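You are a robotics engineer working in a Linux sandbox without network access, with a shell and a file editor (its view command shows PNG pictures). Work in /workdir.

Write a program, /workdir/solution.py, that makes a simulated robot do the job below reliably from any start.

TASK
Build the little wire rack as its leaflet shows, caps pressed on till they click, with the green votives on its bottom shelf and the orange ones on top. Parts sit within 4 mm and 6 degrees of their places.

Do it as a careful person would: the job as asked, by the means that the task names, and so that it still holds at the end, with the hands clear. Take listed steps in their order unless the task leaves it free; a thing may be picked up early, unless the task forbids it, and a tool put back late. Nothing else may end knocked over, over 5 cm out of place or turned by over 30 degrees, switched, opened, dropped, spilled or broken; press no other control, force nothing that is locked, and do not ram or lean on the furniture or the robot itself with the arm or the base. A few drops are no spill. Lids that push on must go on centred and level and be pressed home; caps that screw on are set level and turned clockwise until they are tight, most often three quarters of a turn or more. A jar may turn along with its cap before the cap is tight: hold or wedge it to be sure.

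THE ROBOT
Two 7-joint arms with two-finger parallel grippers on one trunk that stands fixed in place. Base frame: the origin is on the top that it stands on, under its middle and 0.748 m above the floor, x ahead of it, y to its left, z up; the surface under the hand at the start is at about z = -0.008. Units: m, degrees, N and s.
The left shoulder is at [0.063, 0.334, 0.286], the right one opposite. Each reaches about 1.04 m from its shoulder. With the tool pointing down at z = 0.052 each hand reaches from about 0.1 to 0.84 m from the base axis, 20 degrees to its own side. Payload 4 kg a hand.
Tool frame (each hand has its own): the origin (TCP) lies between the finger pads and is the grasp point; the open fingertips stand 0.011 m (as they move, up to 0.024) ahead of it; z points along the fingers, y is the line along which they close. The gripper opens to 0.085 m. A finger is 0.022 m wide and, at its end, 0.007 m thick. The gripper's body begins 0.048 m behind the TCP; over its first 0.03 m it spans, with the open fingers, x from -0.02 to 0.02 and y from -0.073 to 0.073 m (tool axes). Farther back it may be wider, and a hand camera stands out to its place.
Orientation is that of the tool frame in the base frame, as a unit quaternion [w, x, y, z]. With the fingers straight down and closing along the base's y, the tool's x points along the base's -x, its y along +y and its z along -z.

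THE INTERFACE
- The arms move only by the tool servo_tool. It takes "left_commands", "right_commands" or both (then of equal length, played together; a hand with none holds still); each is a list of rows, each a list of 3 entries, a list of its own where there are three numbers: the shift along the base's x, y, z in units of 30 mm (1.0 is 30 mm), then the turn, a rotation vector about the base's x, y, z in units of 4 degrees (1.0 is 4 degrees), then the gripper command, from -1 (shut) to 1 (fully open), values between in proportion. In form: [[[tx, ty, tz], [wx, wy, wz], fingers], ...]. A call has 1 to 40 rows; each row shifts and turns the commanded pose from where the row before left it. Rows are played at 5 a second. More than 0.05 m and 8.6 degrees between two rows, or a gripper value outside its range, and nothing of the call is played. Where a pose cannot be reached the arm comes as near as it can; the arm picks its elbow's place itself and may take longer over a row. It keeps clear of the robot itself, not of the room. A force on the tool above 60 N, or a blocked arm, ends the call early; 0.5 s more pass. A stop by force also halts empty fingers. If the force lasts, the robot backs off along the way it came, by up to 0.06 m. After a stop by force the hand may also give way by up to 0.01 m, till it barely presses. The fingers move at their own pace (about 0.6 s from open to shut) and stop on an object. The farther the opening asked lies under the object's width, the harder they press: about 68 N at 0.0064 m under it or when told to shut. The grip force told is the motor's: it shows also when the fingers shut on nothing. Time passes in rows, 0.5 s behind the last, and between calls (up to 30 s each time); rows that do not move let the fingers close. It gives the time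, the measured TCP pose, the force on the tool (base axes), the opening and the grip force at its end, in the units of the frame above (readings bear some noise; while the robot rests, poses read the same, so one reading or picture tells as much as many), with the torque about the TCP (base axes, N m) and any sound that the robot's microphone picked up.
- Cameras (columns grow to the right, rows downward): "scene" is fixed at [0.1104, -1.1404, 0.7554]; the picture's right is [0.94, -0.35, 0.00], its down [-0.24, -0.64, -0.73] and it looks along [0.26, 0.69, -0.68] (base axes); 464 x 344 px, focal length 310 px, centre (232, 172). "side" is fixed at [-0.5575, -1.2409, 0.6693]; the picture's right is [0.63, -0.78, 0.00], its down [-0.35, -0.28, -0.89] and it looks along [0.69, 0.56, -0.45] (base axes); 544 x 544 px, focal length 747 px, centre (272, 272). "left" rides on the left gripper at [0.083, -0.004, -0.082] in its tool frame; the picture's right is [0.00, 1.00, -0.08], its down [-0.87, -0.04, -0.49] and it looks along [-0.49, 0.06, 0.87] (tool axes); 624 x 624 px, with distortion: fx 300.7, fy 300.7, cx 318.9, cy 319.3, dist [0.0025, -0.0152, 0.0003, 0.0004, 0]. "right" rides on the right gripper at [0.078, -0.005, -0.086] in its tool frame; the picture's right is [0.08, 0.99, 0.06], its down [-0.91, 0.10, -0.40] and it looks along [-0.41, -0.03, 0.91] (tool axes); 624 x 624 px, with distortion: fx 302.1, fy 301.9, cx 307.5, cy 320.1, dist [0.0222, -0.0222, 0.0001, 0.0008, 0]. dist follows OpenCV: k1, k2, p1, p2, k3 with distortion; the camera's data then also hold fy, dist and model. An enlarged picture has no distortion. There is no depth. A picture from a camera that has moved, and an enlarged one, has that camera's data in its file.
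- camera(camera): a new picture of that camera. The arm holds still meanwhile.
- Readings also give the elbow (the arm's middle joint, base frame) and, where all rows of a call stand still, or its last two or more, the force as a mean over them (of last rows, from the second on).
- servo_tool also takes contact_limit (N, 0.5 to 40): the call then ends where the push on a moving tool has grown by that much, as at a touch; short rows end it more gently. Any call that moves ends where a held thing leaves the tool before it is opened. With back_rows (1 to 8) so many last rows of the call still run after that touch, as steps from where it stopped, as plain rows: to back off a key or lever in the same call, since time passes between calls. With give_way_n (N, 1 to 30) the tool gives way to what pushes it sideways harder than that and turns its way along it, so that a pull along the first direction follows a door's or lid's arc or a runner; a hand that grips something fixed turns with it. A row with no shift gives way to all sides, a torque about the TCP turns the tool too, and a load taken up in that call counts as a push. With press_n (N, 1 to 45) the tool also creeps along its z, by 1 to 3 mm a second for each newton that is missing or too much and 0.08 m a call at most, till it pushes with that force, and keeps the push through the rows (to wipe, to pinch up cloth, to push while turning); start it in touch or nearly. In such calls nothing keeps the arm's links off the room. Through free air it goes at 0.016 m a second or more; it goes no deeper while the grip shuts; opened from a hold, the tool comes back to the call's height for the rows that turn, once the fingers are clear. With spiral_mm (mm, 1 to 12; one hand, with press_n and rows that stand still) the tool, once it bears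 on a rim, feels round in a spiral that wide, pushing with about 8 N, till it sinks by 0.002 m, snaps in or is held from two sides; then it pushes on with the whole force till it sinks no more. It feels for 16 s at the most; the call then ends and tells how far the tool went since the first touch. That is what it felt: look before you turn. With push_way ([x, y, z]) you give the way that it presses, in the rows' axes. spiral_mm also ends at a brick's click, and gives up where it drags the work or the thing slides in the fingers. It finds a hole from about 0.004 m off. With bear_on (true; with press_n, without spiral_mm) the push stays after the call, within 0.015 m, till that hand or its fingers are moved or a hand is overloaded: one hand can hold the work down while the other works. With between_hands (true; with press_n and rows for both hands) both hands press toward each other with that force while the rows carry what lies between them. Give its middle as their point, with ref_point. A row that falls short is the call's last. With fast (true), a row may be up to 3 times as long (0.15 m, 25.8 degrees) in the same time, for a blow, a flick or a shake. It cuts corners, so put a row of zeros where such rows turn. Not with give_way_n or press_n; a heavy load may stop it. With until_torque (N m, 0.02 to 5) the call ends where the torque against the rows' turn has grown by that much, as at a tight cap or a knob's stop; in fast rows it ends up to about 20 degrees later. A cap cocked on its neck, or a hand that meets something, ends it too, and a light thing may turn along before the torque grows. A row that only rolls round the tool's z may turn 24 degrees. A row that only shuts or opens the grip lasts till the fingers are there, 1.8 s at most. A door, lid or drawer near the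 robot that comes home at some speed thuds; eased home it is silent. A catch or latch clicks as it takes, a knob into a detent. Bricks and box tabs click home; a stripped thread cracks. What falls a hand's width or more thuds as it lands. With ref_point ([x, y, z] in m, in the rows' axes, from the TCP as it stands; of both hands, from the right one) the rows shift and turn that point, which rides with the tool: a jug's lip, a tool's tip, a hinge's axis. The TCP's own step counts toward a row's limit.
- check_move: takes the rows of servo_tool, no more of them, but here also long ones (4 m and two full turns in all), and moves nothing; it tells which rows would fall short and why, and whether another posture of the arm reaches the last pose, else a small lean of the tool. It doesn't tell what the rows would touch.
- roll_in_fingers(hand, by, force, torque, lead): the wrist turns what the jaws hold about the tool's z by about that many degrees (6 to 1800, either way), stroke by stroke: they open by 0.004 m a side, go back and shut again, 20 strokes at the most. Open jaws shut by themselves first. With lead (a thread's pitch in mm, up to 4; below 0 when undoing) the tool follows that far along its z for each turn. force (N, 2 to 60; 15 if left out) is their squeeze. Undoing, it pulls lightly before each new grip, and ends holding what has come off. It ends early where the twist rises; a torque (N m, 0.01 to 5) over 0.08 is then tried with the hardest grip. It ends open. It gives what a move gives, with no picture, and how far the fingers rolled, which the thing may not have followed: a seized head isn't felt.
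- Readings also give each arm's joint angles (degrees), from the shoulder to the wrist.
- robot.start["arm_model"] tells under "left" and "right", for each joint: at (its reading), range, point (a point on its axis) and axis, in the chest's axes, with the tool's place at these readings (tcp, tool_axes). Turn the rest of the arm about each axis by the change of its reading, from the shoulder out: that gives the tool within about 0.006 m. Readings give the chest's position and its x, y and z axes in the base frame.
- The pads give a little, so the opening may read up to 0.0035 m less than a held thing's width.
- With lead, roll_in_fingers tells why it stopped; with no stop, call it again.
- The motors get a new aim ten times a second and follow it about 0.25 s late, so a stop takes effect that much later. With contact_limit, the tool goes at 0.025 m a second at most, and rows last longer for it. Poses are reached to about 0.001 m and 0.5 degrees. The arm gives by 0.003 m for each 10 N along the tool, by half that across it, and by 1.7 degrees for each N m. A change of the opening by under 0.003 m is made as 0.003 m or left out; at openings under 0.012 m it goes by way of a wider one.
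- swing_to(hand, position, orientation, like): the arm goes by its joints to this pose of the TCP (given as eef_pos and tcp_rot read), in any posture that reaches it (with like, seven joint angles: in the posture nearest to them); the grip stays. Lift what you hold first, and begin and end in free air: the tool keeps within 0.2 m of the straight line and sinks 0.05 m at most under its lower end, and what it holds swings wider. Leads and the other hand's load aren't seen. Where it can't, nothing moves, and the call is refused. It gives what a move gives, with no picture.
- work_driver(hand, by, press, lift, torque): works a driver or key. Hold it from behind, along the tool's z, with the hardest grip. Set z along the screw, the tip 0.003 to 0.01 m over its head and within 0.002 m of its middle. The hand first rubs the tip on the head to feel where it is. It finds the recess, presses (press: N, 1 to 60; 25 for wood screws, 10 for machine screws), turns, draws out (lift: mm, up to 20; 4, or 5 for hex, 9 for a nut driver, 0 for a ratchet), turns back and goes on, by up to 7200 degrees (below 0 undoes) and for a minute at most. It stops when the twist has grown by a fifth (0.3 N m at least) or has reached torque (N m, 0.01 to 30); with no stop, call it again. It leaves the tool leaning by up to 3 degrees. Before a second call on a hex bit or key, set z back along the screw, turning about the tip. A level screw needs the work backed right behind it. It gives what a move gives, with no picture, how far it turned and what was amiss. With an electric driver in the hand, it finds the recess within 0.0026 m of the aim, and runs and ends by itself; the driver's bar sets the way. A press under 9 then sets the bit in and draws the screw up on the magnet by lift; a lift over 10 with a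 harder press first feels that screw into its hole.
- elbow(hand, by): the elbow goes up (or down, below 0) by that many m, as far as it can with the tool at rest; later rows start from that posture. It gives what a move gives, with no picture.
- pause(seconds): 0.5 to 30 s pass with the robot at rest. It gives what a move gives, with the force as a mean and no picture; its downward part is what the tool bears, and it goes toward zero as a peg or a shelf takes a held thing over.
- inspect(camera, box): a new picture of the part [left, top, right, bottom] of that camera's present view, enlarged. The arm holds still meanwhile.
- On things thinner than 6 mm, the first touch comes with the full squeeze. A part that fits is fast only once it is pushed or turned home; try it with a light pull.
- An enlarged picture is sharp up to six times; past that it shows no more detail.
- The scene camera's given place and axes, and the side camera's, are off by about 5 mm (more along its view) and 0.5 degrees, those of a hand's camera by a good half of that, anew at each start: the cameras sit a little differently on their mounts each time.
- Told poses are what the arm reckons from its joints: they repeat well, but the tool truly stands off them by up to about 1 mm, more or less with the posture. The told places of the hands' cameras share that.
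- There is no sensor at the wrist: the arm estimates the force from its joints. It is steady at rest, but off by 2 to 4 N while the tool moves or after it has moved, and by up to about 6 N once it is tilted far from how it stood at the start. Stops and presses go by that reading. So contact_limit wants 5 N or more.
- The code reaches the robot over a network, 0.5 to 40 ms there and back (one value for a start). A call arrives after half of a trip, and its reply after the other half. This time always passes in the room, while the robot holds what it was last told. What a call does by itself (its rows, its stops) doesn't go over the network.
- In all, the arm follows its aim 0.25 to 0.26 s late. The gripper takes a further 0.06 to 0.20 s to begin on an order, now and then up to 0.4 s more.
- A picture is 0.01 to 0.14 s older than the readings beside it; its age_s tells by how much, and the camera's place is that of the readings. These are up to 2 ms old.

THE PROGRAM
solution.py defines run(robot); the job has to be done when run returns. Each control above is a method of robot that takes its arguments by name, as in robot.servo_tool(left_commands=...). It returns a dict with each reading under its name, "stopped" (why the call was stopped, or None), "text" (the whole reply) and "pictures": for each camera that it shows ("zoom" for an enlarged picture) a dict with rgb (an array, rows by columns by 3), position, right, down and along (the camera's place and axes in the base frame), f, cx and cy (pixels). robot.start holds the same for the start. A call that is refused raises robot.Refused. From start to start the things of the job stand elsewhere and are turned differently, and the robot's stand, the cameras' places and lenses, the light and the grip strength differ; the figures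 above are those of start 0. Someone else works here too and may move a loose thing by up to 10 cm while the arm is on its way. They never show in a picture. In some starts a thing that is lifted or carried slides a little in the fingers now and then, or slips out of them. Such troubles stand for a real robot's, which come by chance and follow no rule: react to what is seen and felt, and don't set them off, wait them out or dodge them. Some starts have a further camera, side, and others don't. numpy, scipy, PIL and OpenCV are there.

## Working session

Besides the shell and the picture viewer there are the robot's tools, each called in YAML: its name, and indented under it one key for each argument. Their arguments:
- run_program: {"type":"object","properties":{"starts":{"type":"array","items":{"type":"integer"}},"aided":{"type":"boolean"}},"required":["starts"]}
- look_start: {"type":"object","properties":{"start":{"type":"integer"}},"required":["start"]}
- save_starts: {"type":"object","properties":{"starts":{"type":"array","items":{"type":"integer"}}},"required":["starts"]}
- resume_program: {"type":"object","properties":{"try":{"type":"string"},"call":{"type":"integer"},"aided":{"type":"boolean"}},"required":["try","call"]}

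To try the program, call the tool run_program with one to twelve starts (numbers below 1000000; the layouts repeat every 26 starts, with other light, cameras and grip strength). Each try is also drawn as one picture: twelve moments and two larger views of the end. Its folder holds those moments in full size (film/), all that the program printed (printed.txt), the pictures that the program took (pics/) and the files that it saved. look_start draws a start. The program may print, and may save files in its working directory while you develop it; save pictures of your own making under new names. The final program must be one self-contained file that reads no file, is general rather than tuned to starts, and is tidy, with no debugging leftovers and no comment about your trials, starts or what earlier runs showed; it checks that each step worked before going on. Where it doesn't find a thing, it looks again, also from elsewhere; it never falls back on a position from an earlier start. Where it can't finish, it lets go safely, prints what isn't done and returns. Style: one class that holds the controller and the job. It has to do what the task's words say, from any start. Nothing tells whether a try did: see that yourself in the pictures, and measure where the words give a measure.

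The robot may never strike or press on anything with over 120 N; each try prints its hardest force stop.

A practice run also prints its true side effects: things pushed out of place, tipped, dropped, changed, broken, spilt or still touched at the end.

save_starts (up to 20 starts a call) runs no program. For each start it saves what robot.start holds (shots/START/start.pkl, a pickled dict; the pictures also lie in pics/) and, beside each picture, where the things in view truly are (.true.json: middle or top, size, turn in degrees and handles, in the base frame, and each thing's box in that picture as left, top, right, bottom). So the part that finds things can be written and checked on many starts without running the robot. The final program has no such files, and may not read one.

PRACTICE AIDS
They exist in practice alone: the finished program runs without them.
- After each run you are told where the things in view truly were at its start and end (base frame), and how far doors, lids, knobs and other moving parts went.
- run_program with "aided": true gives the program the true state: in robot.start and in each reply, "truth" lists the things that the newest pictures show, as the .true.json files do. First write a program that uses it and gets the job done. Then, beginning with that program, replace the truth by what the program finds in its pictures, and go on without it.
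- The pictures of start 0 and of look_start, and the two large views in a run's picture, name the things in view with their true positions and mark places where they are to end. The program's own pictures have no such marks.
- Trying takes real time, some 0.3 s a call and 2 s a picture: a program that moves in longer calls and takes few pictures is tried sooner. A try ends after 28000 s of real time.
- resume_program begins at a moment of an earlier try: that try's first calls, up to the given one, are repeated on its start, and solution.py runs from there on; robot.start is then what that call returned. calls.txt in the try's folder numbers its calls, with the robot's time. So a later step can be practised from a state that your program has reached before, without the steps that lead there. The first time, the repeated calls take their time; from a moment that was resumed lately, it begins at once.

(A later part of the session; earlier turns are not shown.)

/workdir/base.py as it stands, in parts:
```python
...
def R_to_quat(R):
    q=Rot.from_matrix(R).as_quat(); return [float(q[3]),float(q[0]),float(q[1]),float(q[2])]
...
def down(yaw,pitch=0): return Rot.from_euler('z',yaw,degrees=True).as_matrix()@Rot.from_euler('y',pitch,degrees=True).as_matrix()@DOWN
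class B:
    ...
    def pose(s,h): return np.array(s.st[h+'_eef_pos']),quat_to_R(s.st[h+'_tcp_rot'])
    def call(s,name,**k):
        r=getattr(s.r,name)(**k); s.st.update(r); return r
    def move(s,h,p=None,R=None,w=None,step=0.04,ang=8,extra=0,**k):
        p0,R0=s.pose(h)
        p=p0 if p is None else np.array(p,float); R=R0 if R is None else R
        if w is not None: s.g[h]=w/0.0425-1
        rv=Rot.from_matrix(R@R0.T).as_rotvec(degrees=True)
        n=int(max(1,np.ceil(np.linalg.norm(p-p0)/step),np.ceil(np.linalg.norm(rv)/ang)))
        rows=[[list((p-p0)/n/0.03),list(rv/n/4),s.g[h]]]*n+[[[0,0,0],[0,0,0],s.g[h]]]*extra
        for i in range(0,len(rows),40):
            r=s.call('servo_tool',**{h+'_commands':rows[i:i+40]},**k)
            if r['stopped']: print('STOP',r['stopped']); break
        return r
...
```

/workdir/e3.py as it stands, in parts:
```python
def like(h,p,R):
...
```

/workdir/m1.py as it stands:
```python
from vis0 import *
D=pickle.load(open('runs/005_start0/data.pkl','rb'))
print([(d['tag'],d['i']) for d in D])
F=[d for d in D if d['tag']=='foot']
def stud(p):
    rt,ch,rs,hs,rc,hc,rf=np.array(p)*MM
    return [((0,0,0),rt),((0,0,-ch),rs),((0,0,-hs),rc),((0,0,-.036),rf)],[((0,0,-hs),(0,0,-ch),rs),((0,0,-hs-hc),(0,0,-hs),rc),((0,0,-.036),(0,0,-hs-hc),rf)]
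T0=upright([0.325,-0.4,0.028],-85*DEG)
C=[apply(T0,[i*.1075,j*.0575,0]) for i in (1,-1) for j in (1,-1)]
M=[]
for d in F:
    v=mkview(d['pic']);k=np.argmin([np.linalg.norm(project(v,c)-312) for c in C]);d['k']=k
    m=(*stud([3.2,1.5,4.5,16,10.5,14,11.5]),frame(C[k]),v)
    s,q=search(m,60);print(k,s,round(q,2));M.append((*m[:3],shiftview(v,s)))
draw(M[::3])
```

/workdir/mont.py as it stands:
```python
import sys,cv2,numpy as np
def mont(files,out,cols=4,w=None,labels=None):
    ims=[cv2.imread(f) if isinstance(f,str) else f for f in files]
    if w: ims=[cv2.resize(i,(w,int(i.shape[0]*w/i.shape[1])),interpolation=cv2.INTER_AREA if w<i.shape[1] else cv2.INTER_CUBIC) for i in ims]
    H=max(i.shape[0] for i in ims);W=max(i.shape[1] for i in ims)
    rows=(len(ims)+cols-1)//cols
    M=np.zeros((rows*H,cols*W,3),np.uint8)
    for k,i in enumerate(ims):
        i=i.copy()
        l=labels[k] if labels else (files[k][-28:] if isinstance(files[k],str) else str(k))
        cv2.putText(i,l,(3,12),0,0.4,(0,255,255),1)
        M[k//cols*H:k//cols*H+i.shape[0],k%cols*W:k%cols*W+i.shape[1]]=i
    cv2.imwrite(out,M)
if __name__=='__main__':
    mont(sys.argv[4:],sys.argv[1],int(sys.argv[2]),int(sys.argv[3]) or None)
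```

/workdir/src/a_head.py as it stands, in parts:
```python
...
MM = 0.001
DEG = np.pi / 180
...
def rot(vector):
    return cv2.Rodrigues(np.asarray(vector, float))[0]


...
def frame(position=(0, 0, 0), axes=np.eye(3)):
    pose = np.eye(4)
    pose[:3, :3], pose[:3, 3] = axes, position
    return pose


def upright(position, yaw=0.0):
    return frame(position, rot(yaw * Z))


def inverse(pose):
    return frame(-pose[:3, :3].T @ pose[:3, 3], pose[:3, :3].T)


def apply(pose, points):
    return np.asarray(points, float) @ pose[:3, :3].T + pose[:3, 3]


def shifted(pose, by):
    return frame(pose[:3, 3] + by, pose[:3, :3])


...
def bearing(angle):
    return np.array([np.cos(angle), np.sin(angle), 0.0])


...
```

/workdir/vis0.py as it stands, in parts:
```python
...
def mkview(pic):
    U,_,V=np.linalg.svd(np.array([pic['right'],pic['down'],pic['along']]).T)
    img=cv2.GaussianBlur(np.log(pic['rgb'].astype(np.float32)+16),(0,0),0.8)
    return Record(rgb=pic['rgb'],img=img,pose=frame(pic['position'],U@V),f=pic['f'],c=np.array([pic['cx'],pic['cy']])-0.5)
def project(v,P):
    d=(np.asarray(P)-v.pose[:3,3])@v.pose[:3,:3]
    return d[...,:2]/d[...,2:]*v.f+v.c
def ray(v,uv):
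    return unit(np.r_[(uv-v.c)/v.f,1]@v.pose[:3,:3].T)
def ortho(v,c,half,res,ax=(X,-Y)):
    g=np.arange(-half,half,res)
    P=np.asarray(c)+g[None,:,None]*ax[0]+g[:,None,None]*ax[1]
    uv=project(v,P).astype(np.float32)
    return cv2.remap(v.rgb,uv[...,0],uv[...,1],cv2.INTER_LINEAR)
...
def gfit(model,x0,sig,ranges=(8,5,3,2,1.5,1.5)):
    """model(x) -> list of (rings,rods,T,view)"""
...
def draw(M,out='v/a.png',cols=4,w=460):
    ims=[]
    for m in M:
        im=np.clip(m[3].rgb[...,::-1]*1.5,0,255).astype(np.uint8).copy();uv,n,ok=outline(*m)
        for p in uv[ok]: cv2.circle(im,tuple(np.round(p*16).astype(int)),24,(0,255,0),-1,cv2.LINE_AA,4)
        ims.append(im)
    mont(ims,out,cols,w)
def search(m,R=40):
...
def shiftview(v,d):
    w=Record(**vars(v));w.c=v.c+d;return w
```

View /workdir/v/a.png

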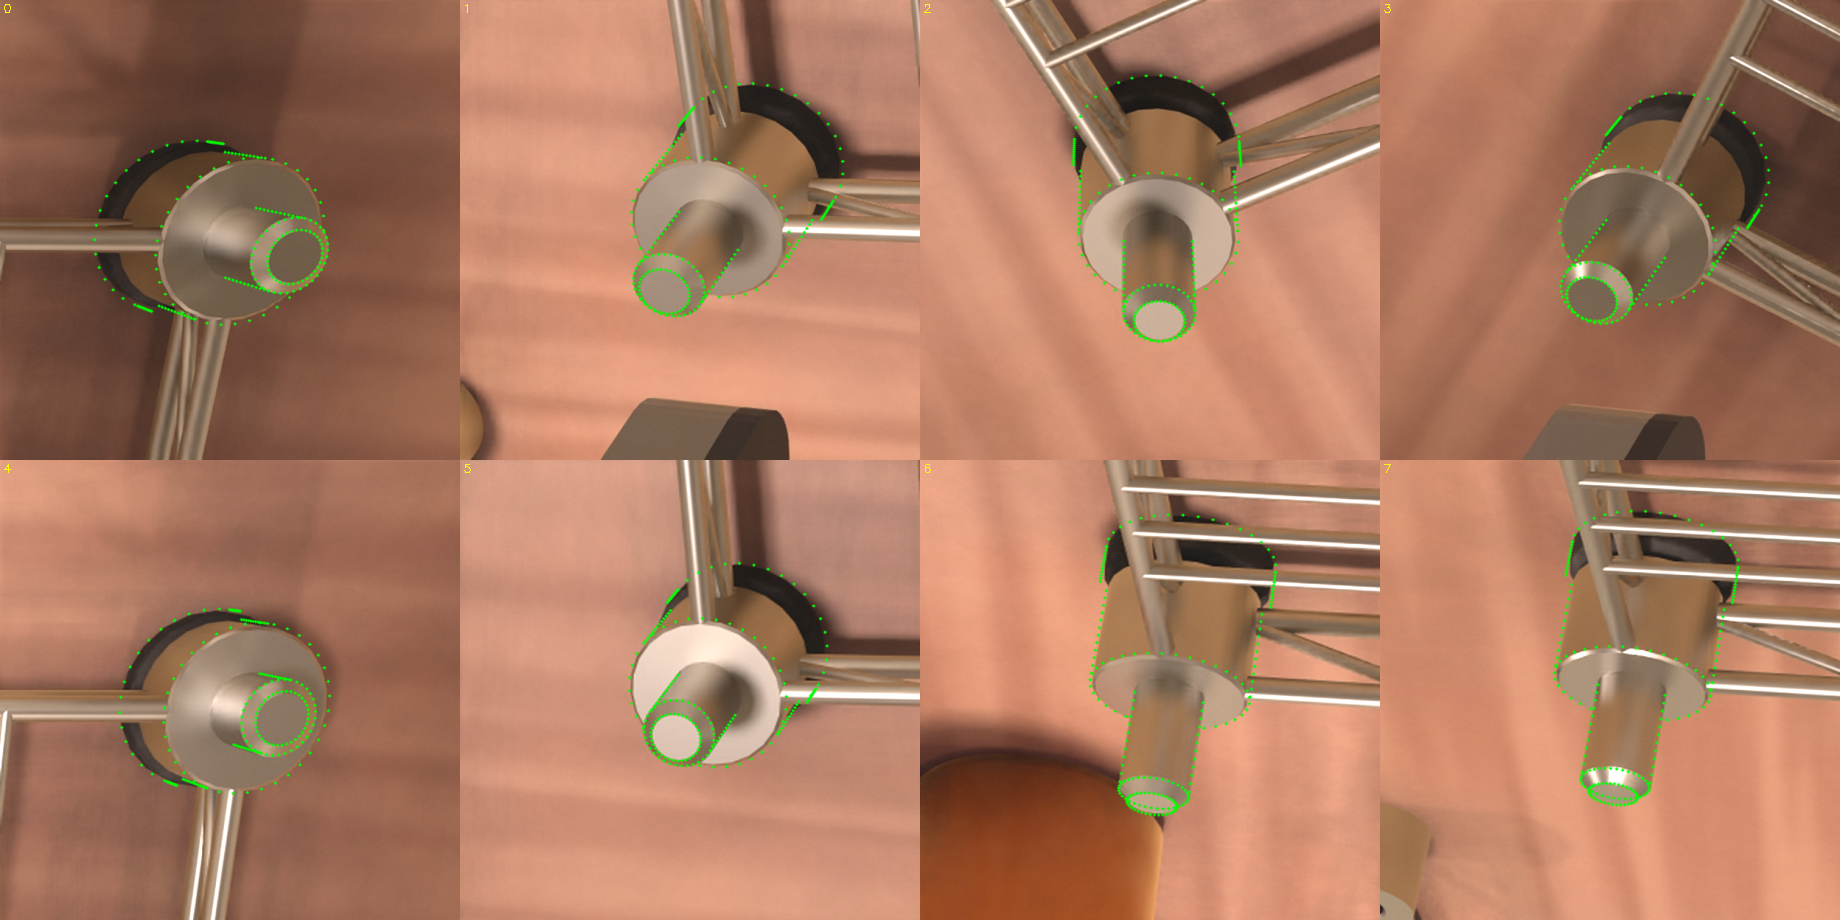

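```bash
cd /workdir; cat > m2.py <<'E'
exec(open('m1.py').read().replace('print(','(lambda *a:0)(').replace('draw(M[::3])',''))
n=len(M)
model=lambda x:[(*stud(x[:7]),m[2],shiftview(m[3],x[7+2*i:9+2*i])) for i,m in enumerate(M)]
x=gfit(model,[3.2,1.5,4.5,16,10.5,14,11.5]+[0]*2*n,[1]*7+[5]*2*n,(4,3,2,1.5))
print(x[:7])
obs=[(d['k'],mkview(d['pic']),project(m[3],m[2][:3,3])) for d,m in zip(F,model(x))]
def ba(obs):
    def res(p):
        E=frame(p[:3]*MM,rot(p[3:6]*DEG));Q=np.array(C)+p[6:].reshape(4,3)*MM;r=[]
        for k,v,uv in obs:
            w=Record(**vars(v));w.pose=v.pose@E
            r.append((project(w,Q[k])-uv)/v.f*np.linalg.norm(Q[k]-w.pose[:3,3])/MM)
        return np.r_[np.ravel(r)/0.1,p[:3]/3,p[3:6]/0.3]
    s=least_squares(res,np.zeros(18));Q=np.array(C)+s.x[6:].reshape(4,3)*MM
    E=frame(s.x[:3]*MM,rot(s.x[3:6]*DEG))
    T=frame(*F[0]['tcp']);mt=inverse(T)@obs[0][1].pose
    print('E',s.x[:6],'cam in tool',(mt@E)[:3,3]/MM,'rms',np.std(s.fun[:-6])*.1);print((Q/MM).ravel(),[round(np.linalg.norm(Q[a]-Q[b])/MM,2) for a,b in((0,1),(2,3),(0,2),(1,3))])
    return s,E
s,E=ba(obs);print(s.fun[:-6].reshape(6,8)*.1)
pickle.dump(E,open('E0.pkl','wb'))
ba(obs[:12]);ba(obs[:16]);ba(obs[:20])
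E
python3 m2.py
```

```text
support 0.6082243355019833
[ 3.07  1.58  4.6  15.88 10.19 14.   11.19]
E [-0.99 -1.46 -2.01  0.12 -0.23  0.57] cam in tool [ 80.17  -6.59 -86.47] rms 0.19781273759992224
[ 390.9  -503.39   28.    275.76 -511.56   27.84  375.41 -287.59   28.22  260.33 -295.75   28.23] [np.float64(115.43), np.float64(115.37), np.float64(216.36), np.float64(216.36)]
[[-0.11  0.04 -0.16  0.11 -0.04  0.   -0.13 -0.06]
 [ 0.24  0.05  0.2   0.18  0.17 -0.07  0.22  0.17]
 [ 0.03  0.05  0.15 -0.17  0.13  0.08  0.01 -0.17]
 [ 0.15 -0.13  0.08 -0.06  0.06  0.05  0.03 -0.03]
 [-0.11 -0.09 -0.24 -0.52 -0.06 -0.05 -0.25 -0.58]
 [-0.09  0.13 -0.22  0.61  0.01  0.01 -0.13  0.43]]
E [-1.8  -1.13  0.08  0.08  0.04  0.07] cam in tool [ 78.95  -7.42 -84.75] rms 0.06233083450199977
[ 391.07 -501.39   29.6   277.7  -510.62   29.5   373.67 -288.83   29.87  260.41 -298.1    29.89] [np.float64(113.75), np.float64(113.64), np.float64(213.27), np.float64(213.22)]
E [-1.86 -2.06 -0.14  0.12  0.05  0.06] cam in tool [ 79.89  -7.56 -84.58] rms 0.06369325930331546
[ 391.92 -502.82   26.18  276.94 -512.19   26.02  374.32 -287.23   26.35  259.4  -296.64   26.38] [np.float64(115.36), np.float64(115.31), np.float64(216.31), np.float64(216.27)]
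E [-0.89 -1.09 -2.29  0.17 -0.27  0.75] cam in tool [ 79.95  -6.44 -86.87] rms 0.11071582651793627
[ 390.54 -503.62   28.46  275.49 -511.33   28.66  375.78 -287.8    28.56  260.8  -295.85   29.1 ] [np.float64(115.31), np.float64(115.26), np.float64(216.32), np.float64(215.98)]
```

```bash
cd /workdir; cat > m3.py <<'E'
from vis0 import *
D=pickle.load(open('runs/005_start0/data.pkl','rb'))
E=frame(np.array([-1.86,-2.06,-0.14])*MM,rot(np.array([.12,.05,.06])*DEG))
def views(tag,i=None):
    out=[]
    for d in D:
        if d['tag']==tag and i in (None,d['i']):
            v=mkview(d['pic']);v.pose=shifted(v.pose@E,-0.002*d['tcp'][1][:,2]);out.append(v)
    return out
def tri(V,uvs):
    A=0;b=0
    for v,uv in zip(V,uvs):
        r=ray(v,uv);N=np.eye(3)-np.outer(r,r);A=A+N;b=b+N@v.pose[:3,3]
    return np.linalg.solve(A,b)
ALL=[]
def meas(name,V,shape,p0,T,R=60,rg=(10,7,5,3,2,1.5,1.5)):
    n=len(p0);p=np.array(p0,float)
    for it in range(2):
        W=[shiftview(v,search((*shape(p),T,v),R)[0]) for v in V]
        model=lambda x:[(*shape(x[:n]),T,shiftview(v,x[n+2*i:n+2+2*i])) for i,v in enumerate(W)]
        x=gfit(model,list(p)+[0]*2*len(V),[1]*n+[5]*2*len(V),rg)
        M=model(x);P=tri(V,[project(m[3],T[:3,3]) for m in M]);p=x[:n] if it else p
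        T=frame(P,T[:3,:3])
    print(name,p,P/MM);ALL.extend([M[0],M[2]]);return P
def collar(p):
    ri,ro,h=np.array(p)*MM
    return [((0,0,0),ri),((0,0,0),ro),((0,0,-h),ro)],[((0,0,-h),(0,0,0),ro)]
def socket(p):
    ri,ro,h,rb,ch=np.array(p)*MM
    return [((0,0,0),ri),((0,0,0),ro),((0,0,-h),ro),((0,0,-ch),rb)],[((0,0,-h),(0,0,-ch),ro)]
def post(p):
    rt,ch,rs,hs,rc,L=np.array(p)*MM
    return [((0,0,0),rt),((0,0,-ch),rs),((0,0,-hs),rc),((0,0,-L),rc)],[((0,0,-hs),(0,0,-ch),rs),((0,0,-L),(0,0,-hs),rc)]
def votive(p):
    ro,ri,h,rb,rw,hw=np.array(p)*MM
    return [((0,0,0),ri),((0,0,0),ro),((0,0,-h),rb),((0,0,-hw),rw)],[((0,0,-h),(0,0,-hw),rb)]
def cap(p):
    r,h,r2,h2=np.array(p)*MM
    return [((0,0,0),r),((0,0,h2),r2)],[((0,0,0),(0,0,h),r)]
T0=upright([0.275,-0.14,0.006],-95*DEG)
cs=[];ss=[]
for k,(i,j) in enumerate([(1,1),(1,-1),(-1,1),(-1,-1)]):
    cs.append(meas('collar',views('shelf',k),collar,[5.5,10.2,14],frame(apply(T0,[i*.108,j*.0577,0])),30))
    ss.append(meas('socket',views('shelf',k),socket,[3.6,5.6,11,2.5,1],frame(apply(T0,[i*.062,j*.0645,0])),40))
ALL=ALL[:4]
for Q in (cs,ss): print([round(np.linalg.norm(Q[a]-Q[b])/MM,2) for a,b in((0,1),(2,3),(0,2),(1,3))],np.mean(Q,0)/MM)
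meas('long',views('post',0)+views('postall'),post,[3.07,1.58,4.6,29,8,124],frame([.454,-.39,.131]),30)
meas('short',views('post',1)+views('postall'),post,[3.07,1.58,4.6,29,8,96],frame([.462,-.347,.102]),30)
meas('votive',views('votive'),votive,[22.5,20.5,51,21,20,10],frame([.401,-.202,.044]),30)
meas('cap',views('cap'),cap,[10,19,9.5,20],frame([.335,-.705,-.008]),150)
draw(ALL)
E
python3 m3.py | grep -v support
```

```text
collar [ 5.62 10.31 14.5 ] [ 323.47 -252.49    6.33]
socket [ 3.66  5.59 11.5   2.4   1.32] [ 334.61 -206.97    6.51]
collar [ 5.13 10.29 14.22] [ 208.5  -242.12    6.05]
socket [ 3.66  5.56 11.55  2.38  1.3 ] [ 205.75 -195.33    6.5 ]
collar [ 5.6  10.32 14.35] [342.98 -37.1    6.92]
socket [ 3.63  5.6  11.39  2.42  1.32] [345.77 -83.91   6.84]
collar [ 5.59 10.32 14.33] [228.07 -26.69   6.81]
socket [ 3.64  5.6  11.26  2.4   1.31] [216.92 -72.26   6.77]
[np.float64(115.43), np.float64(115.38), np.float64(216.27), np.float64(216.32)] [ 275.75 -139.6     6.53]
[np.float64(129.39), np.float64(129.37), np.float64(123.57), np.float64(123.57)] [ 275.76 -139.62    6.65]
long [  3.08   1.59   4.64  29.83   8.23 124.23] [ 454.58 -390.16  131.59]
short [ 3.09  1.56  4.63 29.87  8.22 95.23] [ 462.23 -346.92  102.88]
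votive [22.6  20.48 47.42 21.46 20.3  10.33] [ 401.51 -201.82   43.71]
cap [10.68 19.   10.63 20.1 ] [ 351.57 -713.98   -7.14]
```

View /workdir/v/a.png

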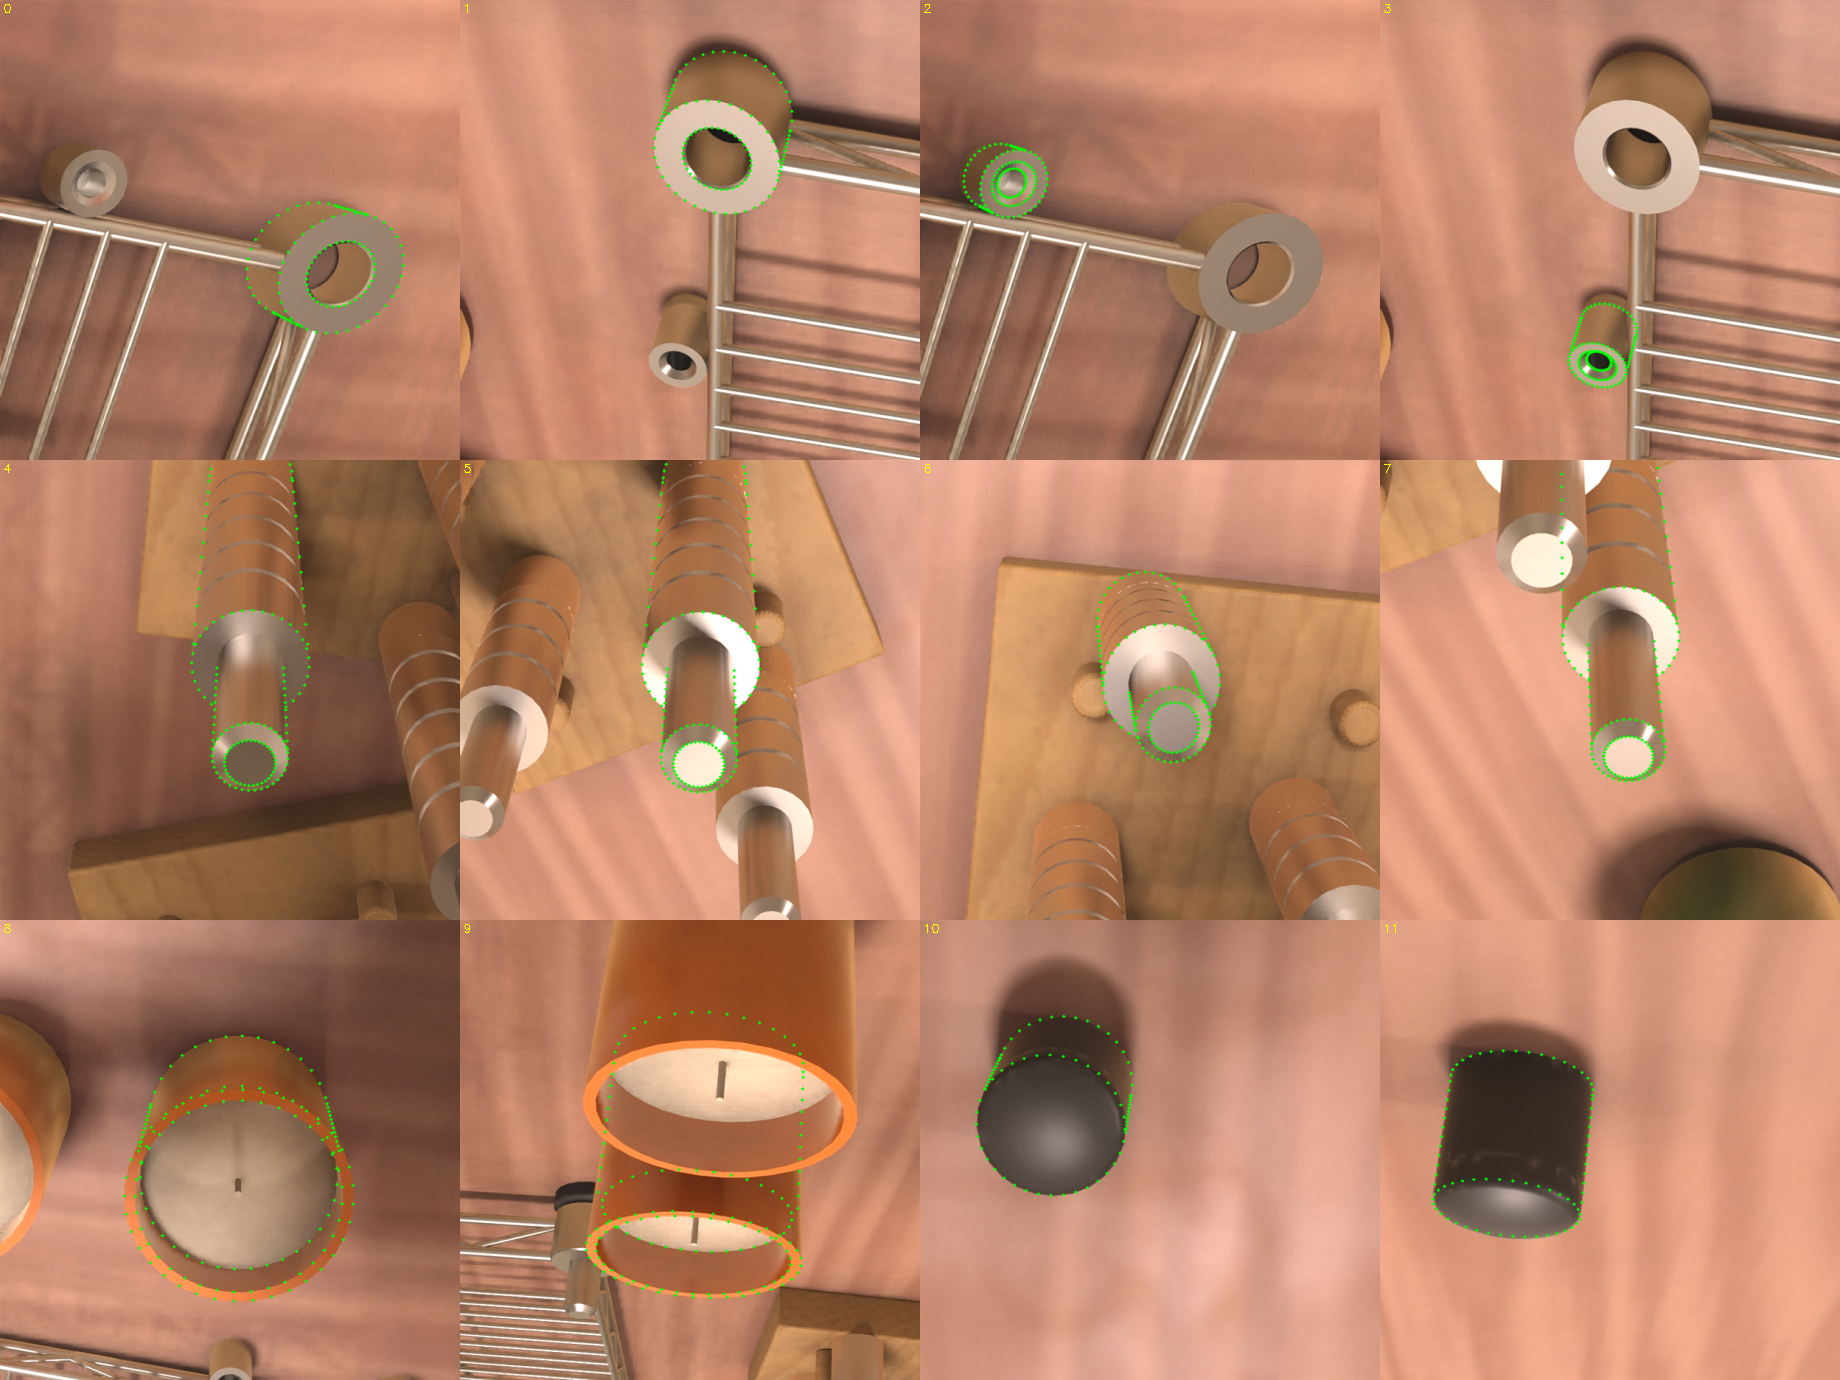

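```bash
cd /workdir; cat > m4.py <<'E'
exec(open('m3.py').read().split('ALL=[]')[0])
import json
s=1.03
def grid(im,half,res,st=5):
    im=np.clip(im[...,::-1]*1.5,0,255).astype(np.uint8).copy();o=im.copy()
    for k in range(-int(half//st),int(half//st)+1):
        p=int(round((k*st+half)/res));c=(0,255,0) if k==0 else (255,255,0)
        cv2.line(o,(p,0),(p,2000),c);cv2.line(o,(0,p),(2000,p),c)
        if k%2==0: cv2.putText(im,str(k*st),(p,26),0,.35,(0,255,255));cv2.putText(im,str(-k*st),(0,p),0,.35,(0,255,255))
    return cv2.addWeighted(im,.75,o,.25,0)
ims=[]
for i,sg in((0,-1),(1,1)):
    ims.append(grid(ortho(views('rail',i)[2],[.5015,-.695+sg*.06*s,-.004+.025*s],30*MM*s,.1*MM*s,(Y,-Z)),30,.1))
a=np.arctan2(-252.49+37.1,323.47-342.98);u=bearing(a);w=bearing(a+np.pi/2);c=np.array([275.75,-139.6,6.4])*MM
ims.append(grid(ortho(views('shelf',0)[0],c+s*(u*.085+w*.05-Z*.002),30*MM*s,.1*MM*s,(u,-w)),30,.1))
ims.append(grid(ortho(views('shelf',0)[2],c+s*(u*.105+w*.05-Z*.0),20*MM*s,.0667*MM*s,(w,-Z)),20,.0667,2))
def load(f):
    j=json.load(open(f+'.json'));j['rgb']=cv2.imread(f+'.png')[...,::-1];return mkview(j)
v=load('runs/004_start0/pics/056_zoom');v.pose=shifted(v.pose@E,0.002*Z)
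ims.append(grid(ortho(v,c-Z*.001,120*MM*s,.4*MM*s,(u,-w)),120,.4,10))
v=load('runs/004_start0/pics/025_zoom')
ims.append(grid(ortho(v,[.4,-.2+.011,.30],100*MM,1/3*MM,(X,-Z)),100,1/3,10))
mont(ims,'v/a.png',3)
E
python3 m4.py
```

```text
(no output)
```

View /workdir/v/a.png

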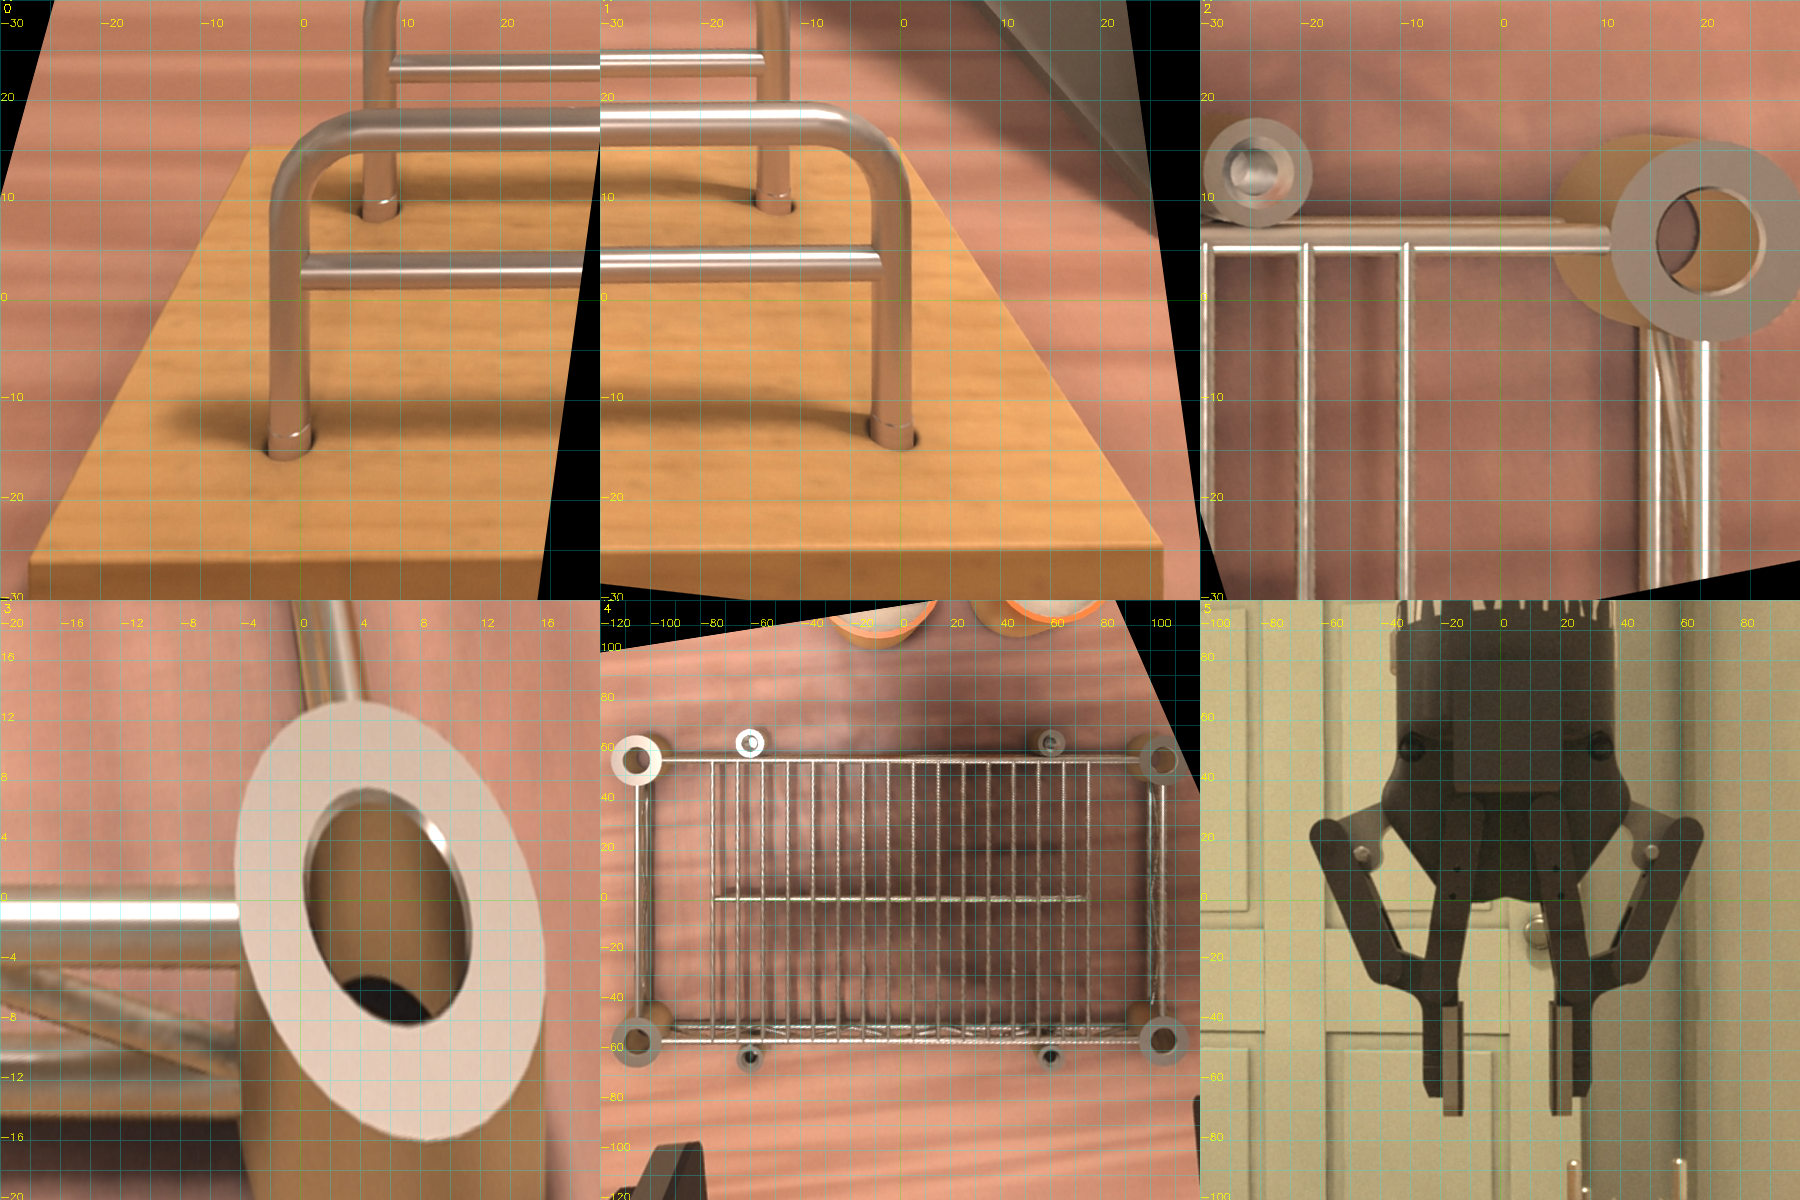

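```bash
cd /workdir; df -h . | tail -1; sed -n '1,9p' e3.py > like.py; cat > e4.py <<'E'
def run(robot):
    import os,json
    b=B(robot); out=[]; log=open('log.txt','w'); t0=time.time()
    print(os.getcwd(),os.path.exists('/workdir/base.py'),os.cpu_count(),time.ctime(),file=log)
    T=robot.start['truth']
    def sw(h,p,R):
        try:
            L=like(h,p,R)
            r=b.call('swing_to',hand=h,position=list(map(float,p)),orientation=R_to_quat(R),like=L)
            print('swing',h,np.round(p,3),r['clock'],r[h+'_eef_pos'],np.round(L),r[h+'_joint angles'],r['stopped'],file=log)
            b.call('pause',seconds=0.7); return True
        except robot.Refused as e: print('refused',h,p,e,file=log)
    def snap(h,tag,box):
        r=b.call('inspect',camera=h,box=box);p=dict(r['pictures']['zoom']);p.pop('rgb')
        out.append(dict(tag=tag,hand=h,pic=p,tcp=b.pose(h),q=b.st[h+'_joint angles'],w=b.st[h+'_gripper_width']))
    mount={}
    for h in ('left','right'):
        c=robot.start['pictures'][h];p,R=b.pose(h)
        mount[h]=(R.T@(c['position']-p),R.T@np.array([c['right'],c['down'],c['along']]).T,c)
    def zoom(h,tag,P,half):
        p,R=b.pose(h);t,M,c=mount[h];d=M.T@(R.T@(P-p)-t);u=c['cx']+c['f']*d[0]/d[2];v=c['cy']+c['f']*d[1]/d[2];r=max(52,int(half*c['f']/d[2]))
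        if min(u,v)<10 or max(u,v)>614: return
        u=int(np.clip(u,r,624-r));v=int(np.clip(v,r,624-r))
        snap(h,tag,[u-r,v-r,u+r,v+r])
    def polar(h,a,r,z,lean=0):
        return np.array([0.06+r*np.cos(np.radians(a)),(0.33 if h=='left' else -0.33)+r*np.sin(np.radians(a)),z]),down(a+180,lean)
    for h in ('left','right'):
        p,R=b.pose(h);B0=np.array([0.06,0.33 if h=='left' else -0.33]);d=p[:2]-B0;d*=min(1,0.5/np.linalg.norm(d))
        b.move(h,[*(B0+d),0.42])
    sw('left',*polar('left',10,0.33,0.40))
    n=0
    for h,plan in (('right',[(-10,0),(-50,0),(-85,0),(-55,1),(-28,1),(0,1),(28,1),(32,0)]),('left',[(10,0),(10,1),(-15,1),(-38,1),(-35,0)])):
        for k,(a,ring) in enumerate(plan):
            sw(h,*(polar(h,a,0.50,0.37,20) if ring else polar(h,a,0.30,0.37)))
            for y0 in (0,200):
                for x0 in (0,200,400): snap(h,('survey',n),[x0,y0,x0+224,y0+224])
            snap(h,('wide',n),[0,0,624,624]);n+=1
            if k in (0,len(plan)-1):
                p,R=b.pose(h)
                for sg in (1,-1): zoom(h,('finger',k,sg),p+R@[0.003,sg*0.045,-0.005],0.03)
        sw(h,*polar(h,-20 if h=='right' else 20,0.3,0.40))
    for h in ('left','right'):
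        B0=np.array([0.06,0.33 if h=='left' else -0.33])
        S=[t for t in T if t['name']=='small wire shelf']
        t=min(S,key=lambda t:abs(np.linalg.norm(t['centre'][:2]-B0)-0.42));d=t['centre'][:2]-B0;r=np.linalg.norm(d);a=np.degrees(np.arctan2(d[1],d[0]))
        if not 0.26<r<0.56: continue
        s=t['size'][0]/0.23;y=np.radians(t['yaw']);u=np.array([np.cos(y),np.sin(y),0]);v=np.array([-np.sin(y),np.cos(y),0]);c=np.array([*t['centre'][:2],t['foot_top_z'][1]])
        sw(h,[*c[:2],0.40],down(a+180))
        for k,(z,da) in enumerate([(0.32,0),(0.19,-110),(0.19,110),(0.19,0)]):
            if not sw(h,[*c[:2],z],down(a+180+da)): continue
            for m,(i,j) in enumerate([(1,1),(1,-1),(-1,1),(-1,-1)]):
                P=c+s*(i*0.105*u+j*0.056*v);zoom(h,('cal',k,m,tuple(P),s),P,0.03)
        b.move(h,[*c[:2],c[2]+0.035],w=0.0,extra=3)
        print('before',b.st[h+'_eef_pos'],b.st[h+'_ft_force'],file=log)
        r=b.move(h,[*c[:2],c[2]+0.015],step=0.001,contact_limit=6)
        print('touch',h,c,r[h+'_eef_pos'],r[h+'_ft_force'],r['stopped'],file=log)
        r=b.call('servo_tool',**{h+'_commands':[[[0,0,0],[0,0,0],-1]]*8},press_n=10)
        print('press',r[h+'_eef_pos'],r[h+'_ft_force'],r['stopped'],file=log)
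        out.append(dict(tag=('touch',),hand=h,tcp=b.pose(h),f=r[h+'_ft_force']))
        r=b.call('servo_tool',**{h+'_commands':[[[0,0,0],[0,0,0],-1]]*8},press_n=20)
        print('press',r[h+'_eef_pos'],r[h+'_ft_force'],r['stopped'],file=log)
        b.move(h,[*c[:2],0.40])
        sw(h,*polar(h,-20 if h=='right' else 20,0.3,0.40))
    print('real',time.time()-t0,time.ctime(),file=log)
    pickle.dump(out,open('data.pkl','wb'))
E
cat base.py like.py e4.py | sed "s/print('STOP',r\['stopped'\]); //" > solution.py
```

```text
/dev/vda        252G  1.8G   80G   3% /
```

run_program:
  starts: [0,6,9,10]
  aided: true

```text
start 0: the program ran to its end; ended at 182 s after 199 calls; force stops 0; side effects: none; picture: runs/006_start0/film.png
truly, at the start (base frame, m): footed wire shelf middle [0.325, -0.4, 0.01], turned -85.0 degrees; long post middle [0.447, -0.518, 0.069], turned 174.0 degrees; long post middle [0.493, -0.422, 0.069], turned -81.0 degrees; long post middle [0.454, -0.39, 0.069], turned 118.0 degrees; long post middle [0.516, -0.52, 0.069], turned -43.0 degrees; small wire shelf middle [0.275, -0.14, 0.0], turned -95.0 degrees; short post middle [0.492, -0.5, 0.055], turned 35.0 degrees; short post middle [0.495, -0.382, 0.055], turned 157.0 degrees; short post middle [0.462, -0.347, 0.055], turned 19.0 degrees; short post middle [0.458, -0.559, 0.055], turned -69.0 degrees; small wire shelf middle [0.121, -0.68, 0.0], turned -176.0 degrees; guard rail middle [0.542, -0.696, 0.019], turned 90.0 degrees; guard rail middle [0.501, -0.695, 0.019], turned 90.0 degrees; green votive middle [0.492, -0.092, 0.018], turned -81.0 degrees; green votive middle [0.481, -0.231, 0.018], turned -120.0 degrees; orange votive middle [0.401,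 -0.202, 0.018], turned -160.0 degrees
truly, at the end (base frame, m): footed wire shelf middle [0.325, -0.4, 0.01], turned -85.0 degrees; long post middle [0.447, -0.518, 0.069], turned 174.0 degrees; long post middle [0.493, -0.422, 0.069], turned -81.0 degrees; long post middle [0.454, -0.39, 0.069], turned 118.0 degrees; long post middle [0.516, -0.52, 0.069], turned -43.0 degrees; small wire shelf middle [0.276, -0.142, 0.0], turned -95.0 degrees; short post middle [0.492, -0.5, 0.055], turned 35.0 degrees; short post middle [0.495, -0.382, 0.055], turned 157.0 degrees; short post middle [0.462, -0.347, 0.055], turned 19.0 degrees; short post middle [0.458, -0.559, 0.055], turned -69.0 degrees; small wire shelf middle [0.121, -0.68, 0.0], turned -176.0 degrees; guard rail middle [0.542, -0.696, 0.019], turned 90.0 degrees; guard rail middle [0.501, -0.695, 0.019], turned 90.0 degrees; green votive middle [0.492, -0.092, 0.018], turned -81.0 degrees; green votive middle [0.481, -0.231, 0.018], turned -120.0 degrees; orange votive middle [0.401, -0.202, 0.018], turned -160.0 degrees

start 6: the program ran to its end; ended at 122 s after 166 calls; force stops 0; side effects: none; picture: runs/006_start6/film.png
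truly, at the start (base frame, m): footed wire shelf middle [0.268, -0.065, 0.01], turned 16.0 degrees; long post middle [0.477, -0.069, 0.071], turned -77.0 degrees; long post middle [0.494, 0.012, 0.071], turned 160.0 degrees; long post middle [0.493, -0.173, 0.071], turned 138.0 degrees; long post middle [0.457, -0.181, 0.071], turned -168.0 degrees; small wire shelf middle [0.271, 0.21, -0.001], turned -93.0 degrees; short post middle [0.508, -0.018, 0.056], turned -137.0 degrees; short post middle [0.522, -0.161, 0.056], turned -112.0 degrees; short post middle [0.457, -0.029, 0.056], turned 145.0 degrees; short post middle [0.505, -0.204, 0.056], turned 153.0 degrees; small wire shelf middle [0.344, -0.367, -0.001], turned -86.0 degrees; guard rail middle [0.503, -0.383, 0.02], turned 97.0 degrees; guard rail middle [0.46, -0.388, 0.02], turned 97.0 degrees; green votive middle [0.44, 0.274, 0.018], turned 177.0 degrees; green votive middle [0.418, 0.167, 0.018], turned -87.0 degrees; orange votive middle [0.493, 0.137, 0.018], turned 85.0 degrees
truly, at the end (base frame, m): footed wire shelf middle [0.268, -0.065, 0.01], turned 16.0 degrees; long post middle [0.477, -0.069, 0.071], turned -77.0 degrees; long post middle [0.494, 0.012, 0.071], turned 160.0 degrees; long post middle [0.493, -0.173, 0.071], turned 138.0 degrees; long post middle [0.457, -0.181, 0.071], turned -168.0 degrees; small wire shelf middle [0.271, 0.21, -0.001], turned -93.0 degrees; short post middle [0.508, -0.018, 0.056], turned -137.0 degrees; short post middle [0.522, -0.161, 0.056], turned -112.0 degrees; short post middle [0.457, -0.029, 0.056], turned 145.0 degrees; short post middle [0.505, -0.204, 0.056], turned 153.0 degrees; small wire shelf middle [0.344, -0.367, -0.001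], turned -86.0 degrees; guard rail middle [0.503, -0.383, 0.02], turned 97.0 degrees; guard rail middle [0.46, -0.388, 0.02], turned 97.0 degrees; green votive middle [0.44, 0.274, 0.018], turned 177.0 degrees; green votive middle [0.418, 0.167, 0.018], turned -87.0 degrees; orange votive middle [0.493, 0.137, 0.018], turned 85.0 degrees

start 9: the program ran to its end; ended at 71 s after 133 calls; force stops 0; side effects: none; picture: runs/006_start9/film.png
truly, at the start (base frame, m): footed wire shelf middle [0.205, 0.06, 0.008], turned -93.0 degrees; long post middle [0.484, 0.152, 0.064], turned 112.0 degrees; long post middle [0.435, 0.177, 0.064], turned 51.0 degrees; long post middle [0.468, -0.093, 0.064], turned 125.0 degrees; long post middle [0.435, -0.098, 0.064], turned 19.0 degrees; small wire shelf middle [0.267, 0.333, -0.002], turned -72.0 degrees; short post middle [0.431, -0.051, 0.05], turned 91.0 degrees; short post middle [0.479, 0.185, 0.05], turned 51.0 degrees; short post middle [0.47, -0.058, 0.05], turned 64.0 degrees; short post middle [0.463, 0.126, 0.05], turned 52.0 degrees; small wire shelf middle [0.265, -0.237, -0.002], turned -97.0 degrees; guard rail middle [0.545, -0.237, 0.017], turned 97.0 degrees; guard rail middle [0.506, -0.242, 0.017], turned 97.0 degrees; green votive middle [0.409, 0.328, 0.016], turned -100.0 degrees; green votive middle [0.417, 0.401, 0.016], turned -177.0 degrees; orange votive middle [0.484, 0.033, 0.016], turned -69.0 degrees
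truly, at the end (base frame, m): footed wire shelf middle [0.205, 0.06, 0.008], turned -93.0 degrees; long post middle [0.484, 0.152, 0.064], turned 112.0 degrees; long post middle [0.435, 0.177, 0.064], turned 51.0 degrees; long post middle [0.468, -0.093, 0.064], turned 125.0 degrees; long post middle [0.435, -0.098, 0.064], turned 19.0 degrees; small wire shelf middle [0.267, 0.333, -0.002], turned -72.0 degrees; short post middle [0.431, -0.051, 0.05], turned 91.0 degrees; short post middle [0.479, 0.185, 0.05], turned 51.0 degrees; short post middle [0.47, -0.058, 0.05], turned 64.0 degrees; short post middle [0.463, 0.126, 0.05], turned 52.0 degrees; small wire shelf middle [0.265, -0.237, -0.002], turned -97.0 degrees; guard rail middle [0.545, -0.237, 0.017], turned 97.0 degrees; guard rail middle [0.506, -0.242, 0.017], turned 97.0 degrees; green votive middle [0.409, 0.328, 0.016], turned -100.0 degrees; green votive middle [0.417, 0.401, 0.016], turned -177.0 degrees; orange votive middle [0.484, 0.033, 0.016], turned -69.0 degrees

start 10: the program ran to its end; ended at 174 s after 199 calls; force stops 0; side effects: none; picture: runs/006_start10/film.png
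truly, at the start (base frame, m): footed wire shelf middle [0.209, -0.279, 0.009], turned 95.0 degrees; long post middle [0.466, -0.385, 0.068], turned 127.0 degrees; long post middle [0.456, -0.343, 0.068], turned -69.0 degrees; long post middle [0.419, -0.349, 0.068], turned -143.0 degrees; long post middle [0.443, -0.403, 0.068], turned -147.0 degrees; small wire shelf middle [0.218, 0.014, -0.002], turned -178.0 degrees; short post middle [0.495, -0.198, 0.053], turned -111.0 degrees; short post middle [0.485, -0.165, 0.053], turned -60.0 degrees; short post middle [0.45, -0.174, 0.053], turned 165.0 degrees; short post middle [0.435, -0.211, 0.053], turned 156.0 degrees; small wire shelf middle [0.203, -0.531, -0.002], turned 5.0 degrees; guard rail middle [0.42, -0.541, 0.018], turned 88.0 degrees; guard rail middle [0.379, -0.539, 0.018], turned 88.0 degrees; green votive middle [0.417, 0.026, 0.017], turned 105.0 degrees; green votive middle [0.477, -0.017, 0.017], turned 36.0 degrees; orange votive middle [0.604, 0.043, 0.017], turned 44.0 degrees
truly, at the end (base frame, m): footed wire shelf middle [0.209, -0.279, 0.009], turned 95.0 degrees; long post middle [0.466, -0.385, 0.068], turned 127.0 degrees; long post middle [0.456, -0.343, 0.068], turned -69.0 degrees; long post middle [0.419, -0.349, 0.068], turned -143.0 degrees; long post middle [0.443, -0.403, 0.068], turned -147.0 degrees; small wire shelf middle [0.197, 0.07, -0.002], turned -177.0 degrees; short post middle [0.495, -0.198, 0.053], turned -111.0 degrees; short post middle [0.485, -0.165, 0.053], turned -60.0 degrees; short post middle [0.45, -0.174, 0.053], turned 165.0 degrees; short post middle [0.435, -0.211, 0.053], turned 156.0 degrees; small wire shelf middle [0.203, -0.531,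 -0.002], turned 5.0 degrees; guard rail middle [0.42, -0.541, 0.018], turned 88.0 degrees; guard rail middle [0.379, -0.539, 0.018], turned 88.0 degrees; green votive middle [0.417, 0.026, 0.017], turned 105.0 degrees; green votive middle [0.477, -0.017, 0.017], turned 36.0 degrees; orange votive middle [0.604, 0.043, 0.017], turned 44.0 degrees
```

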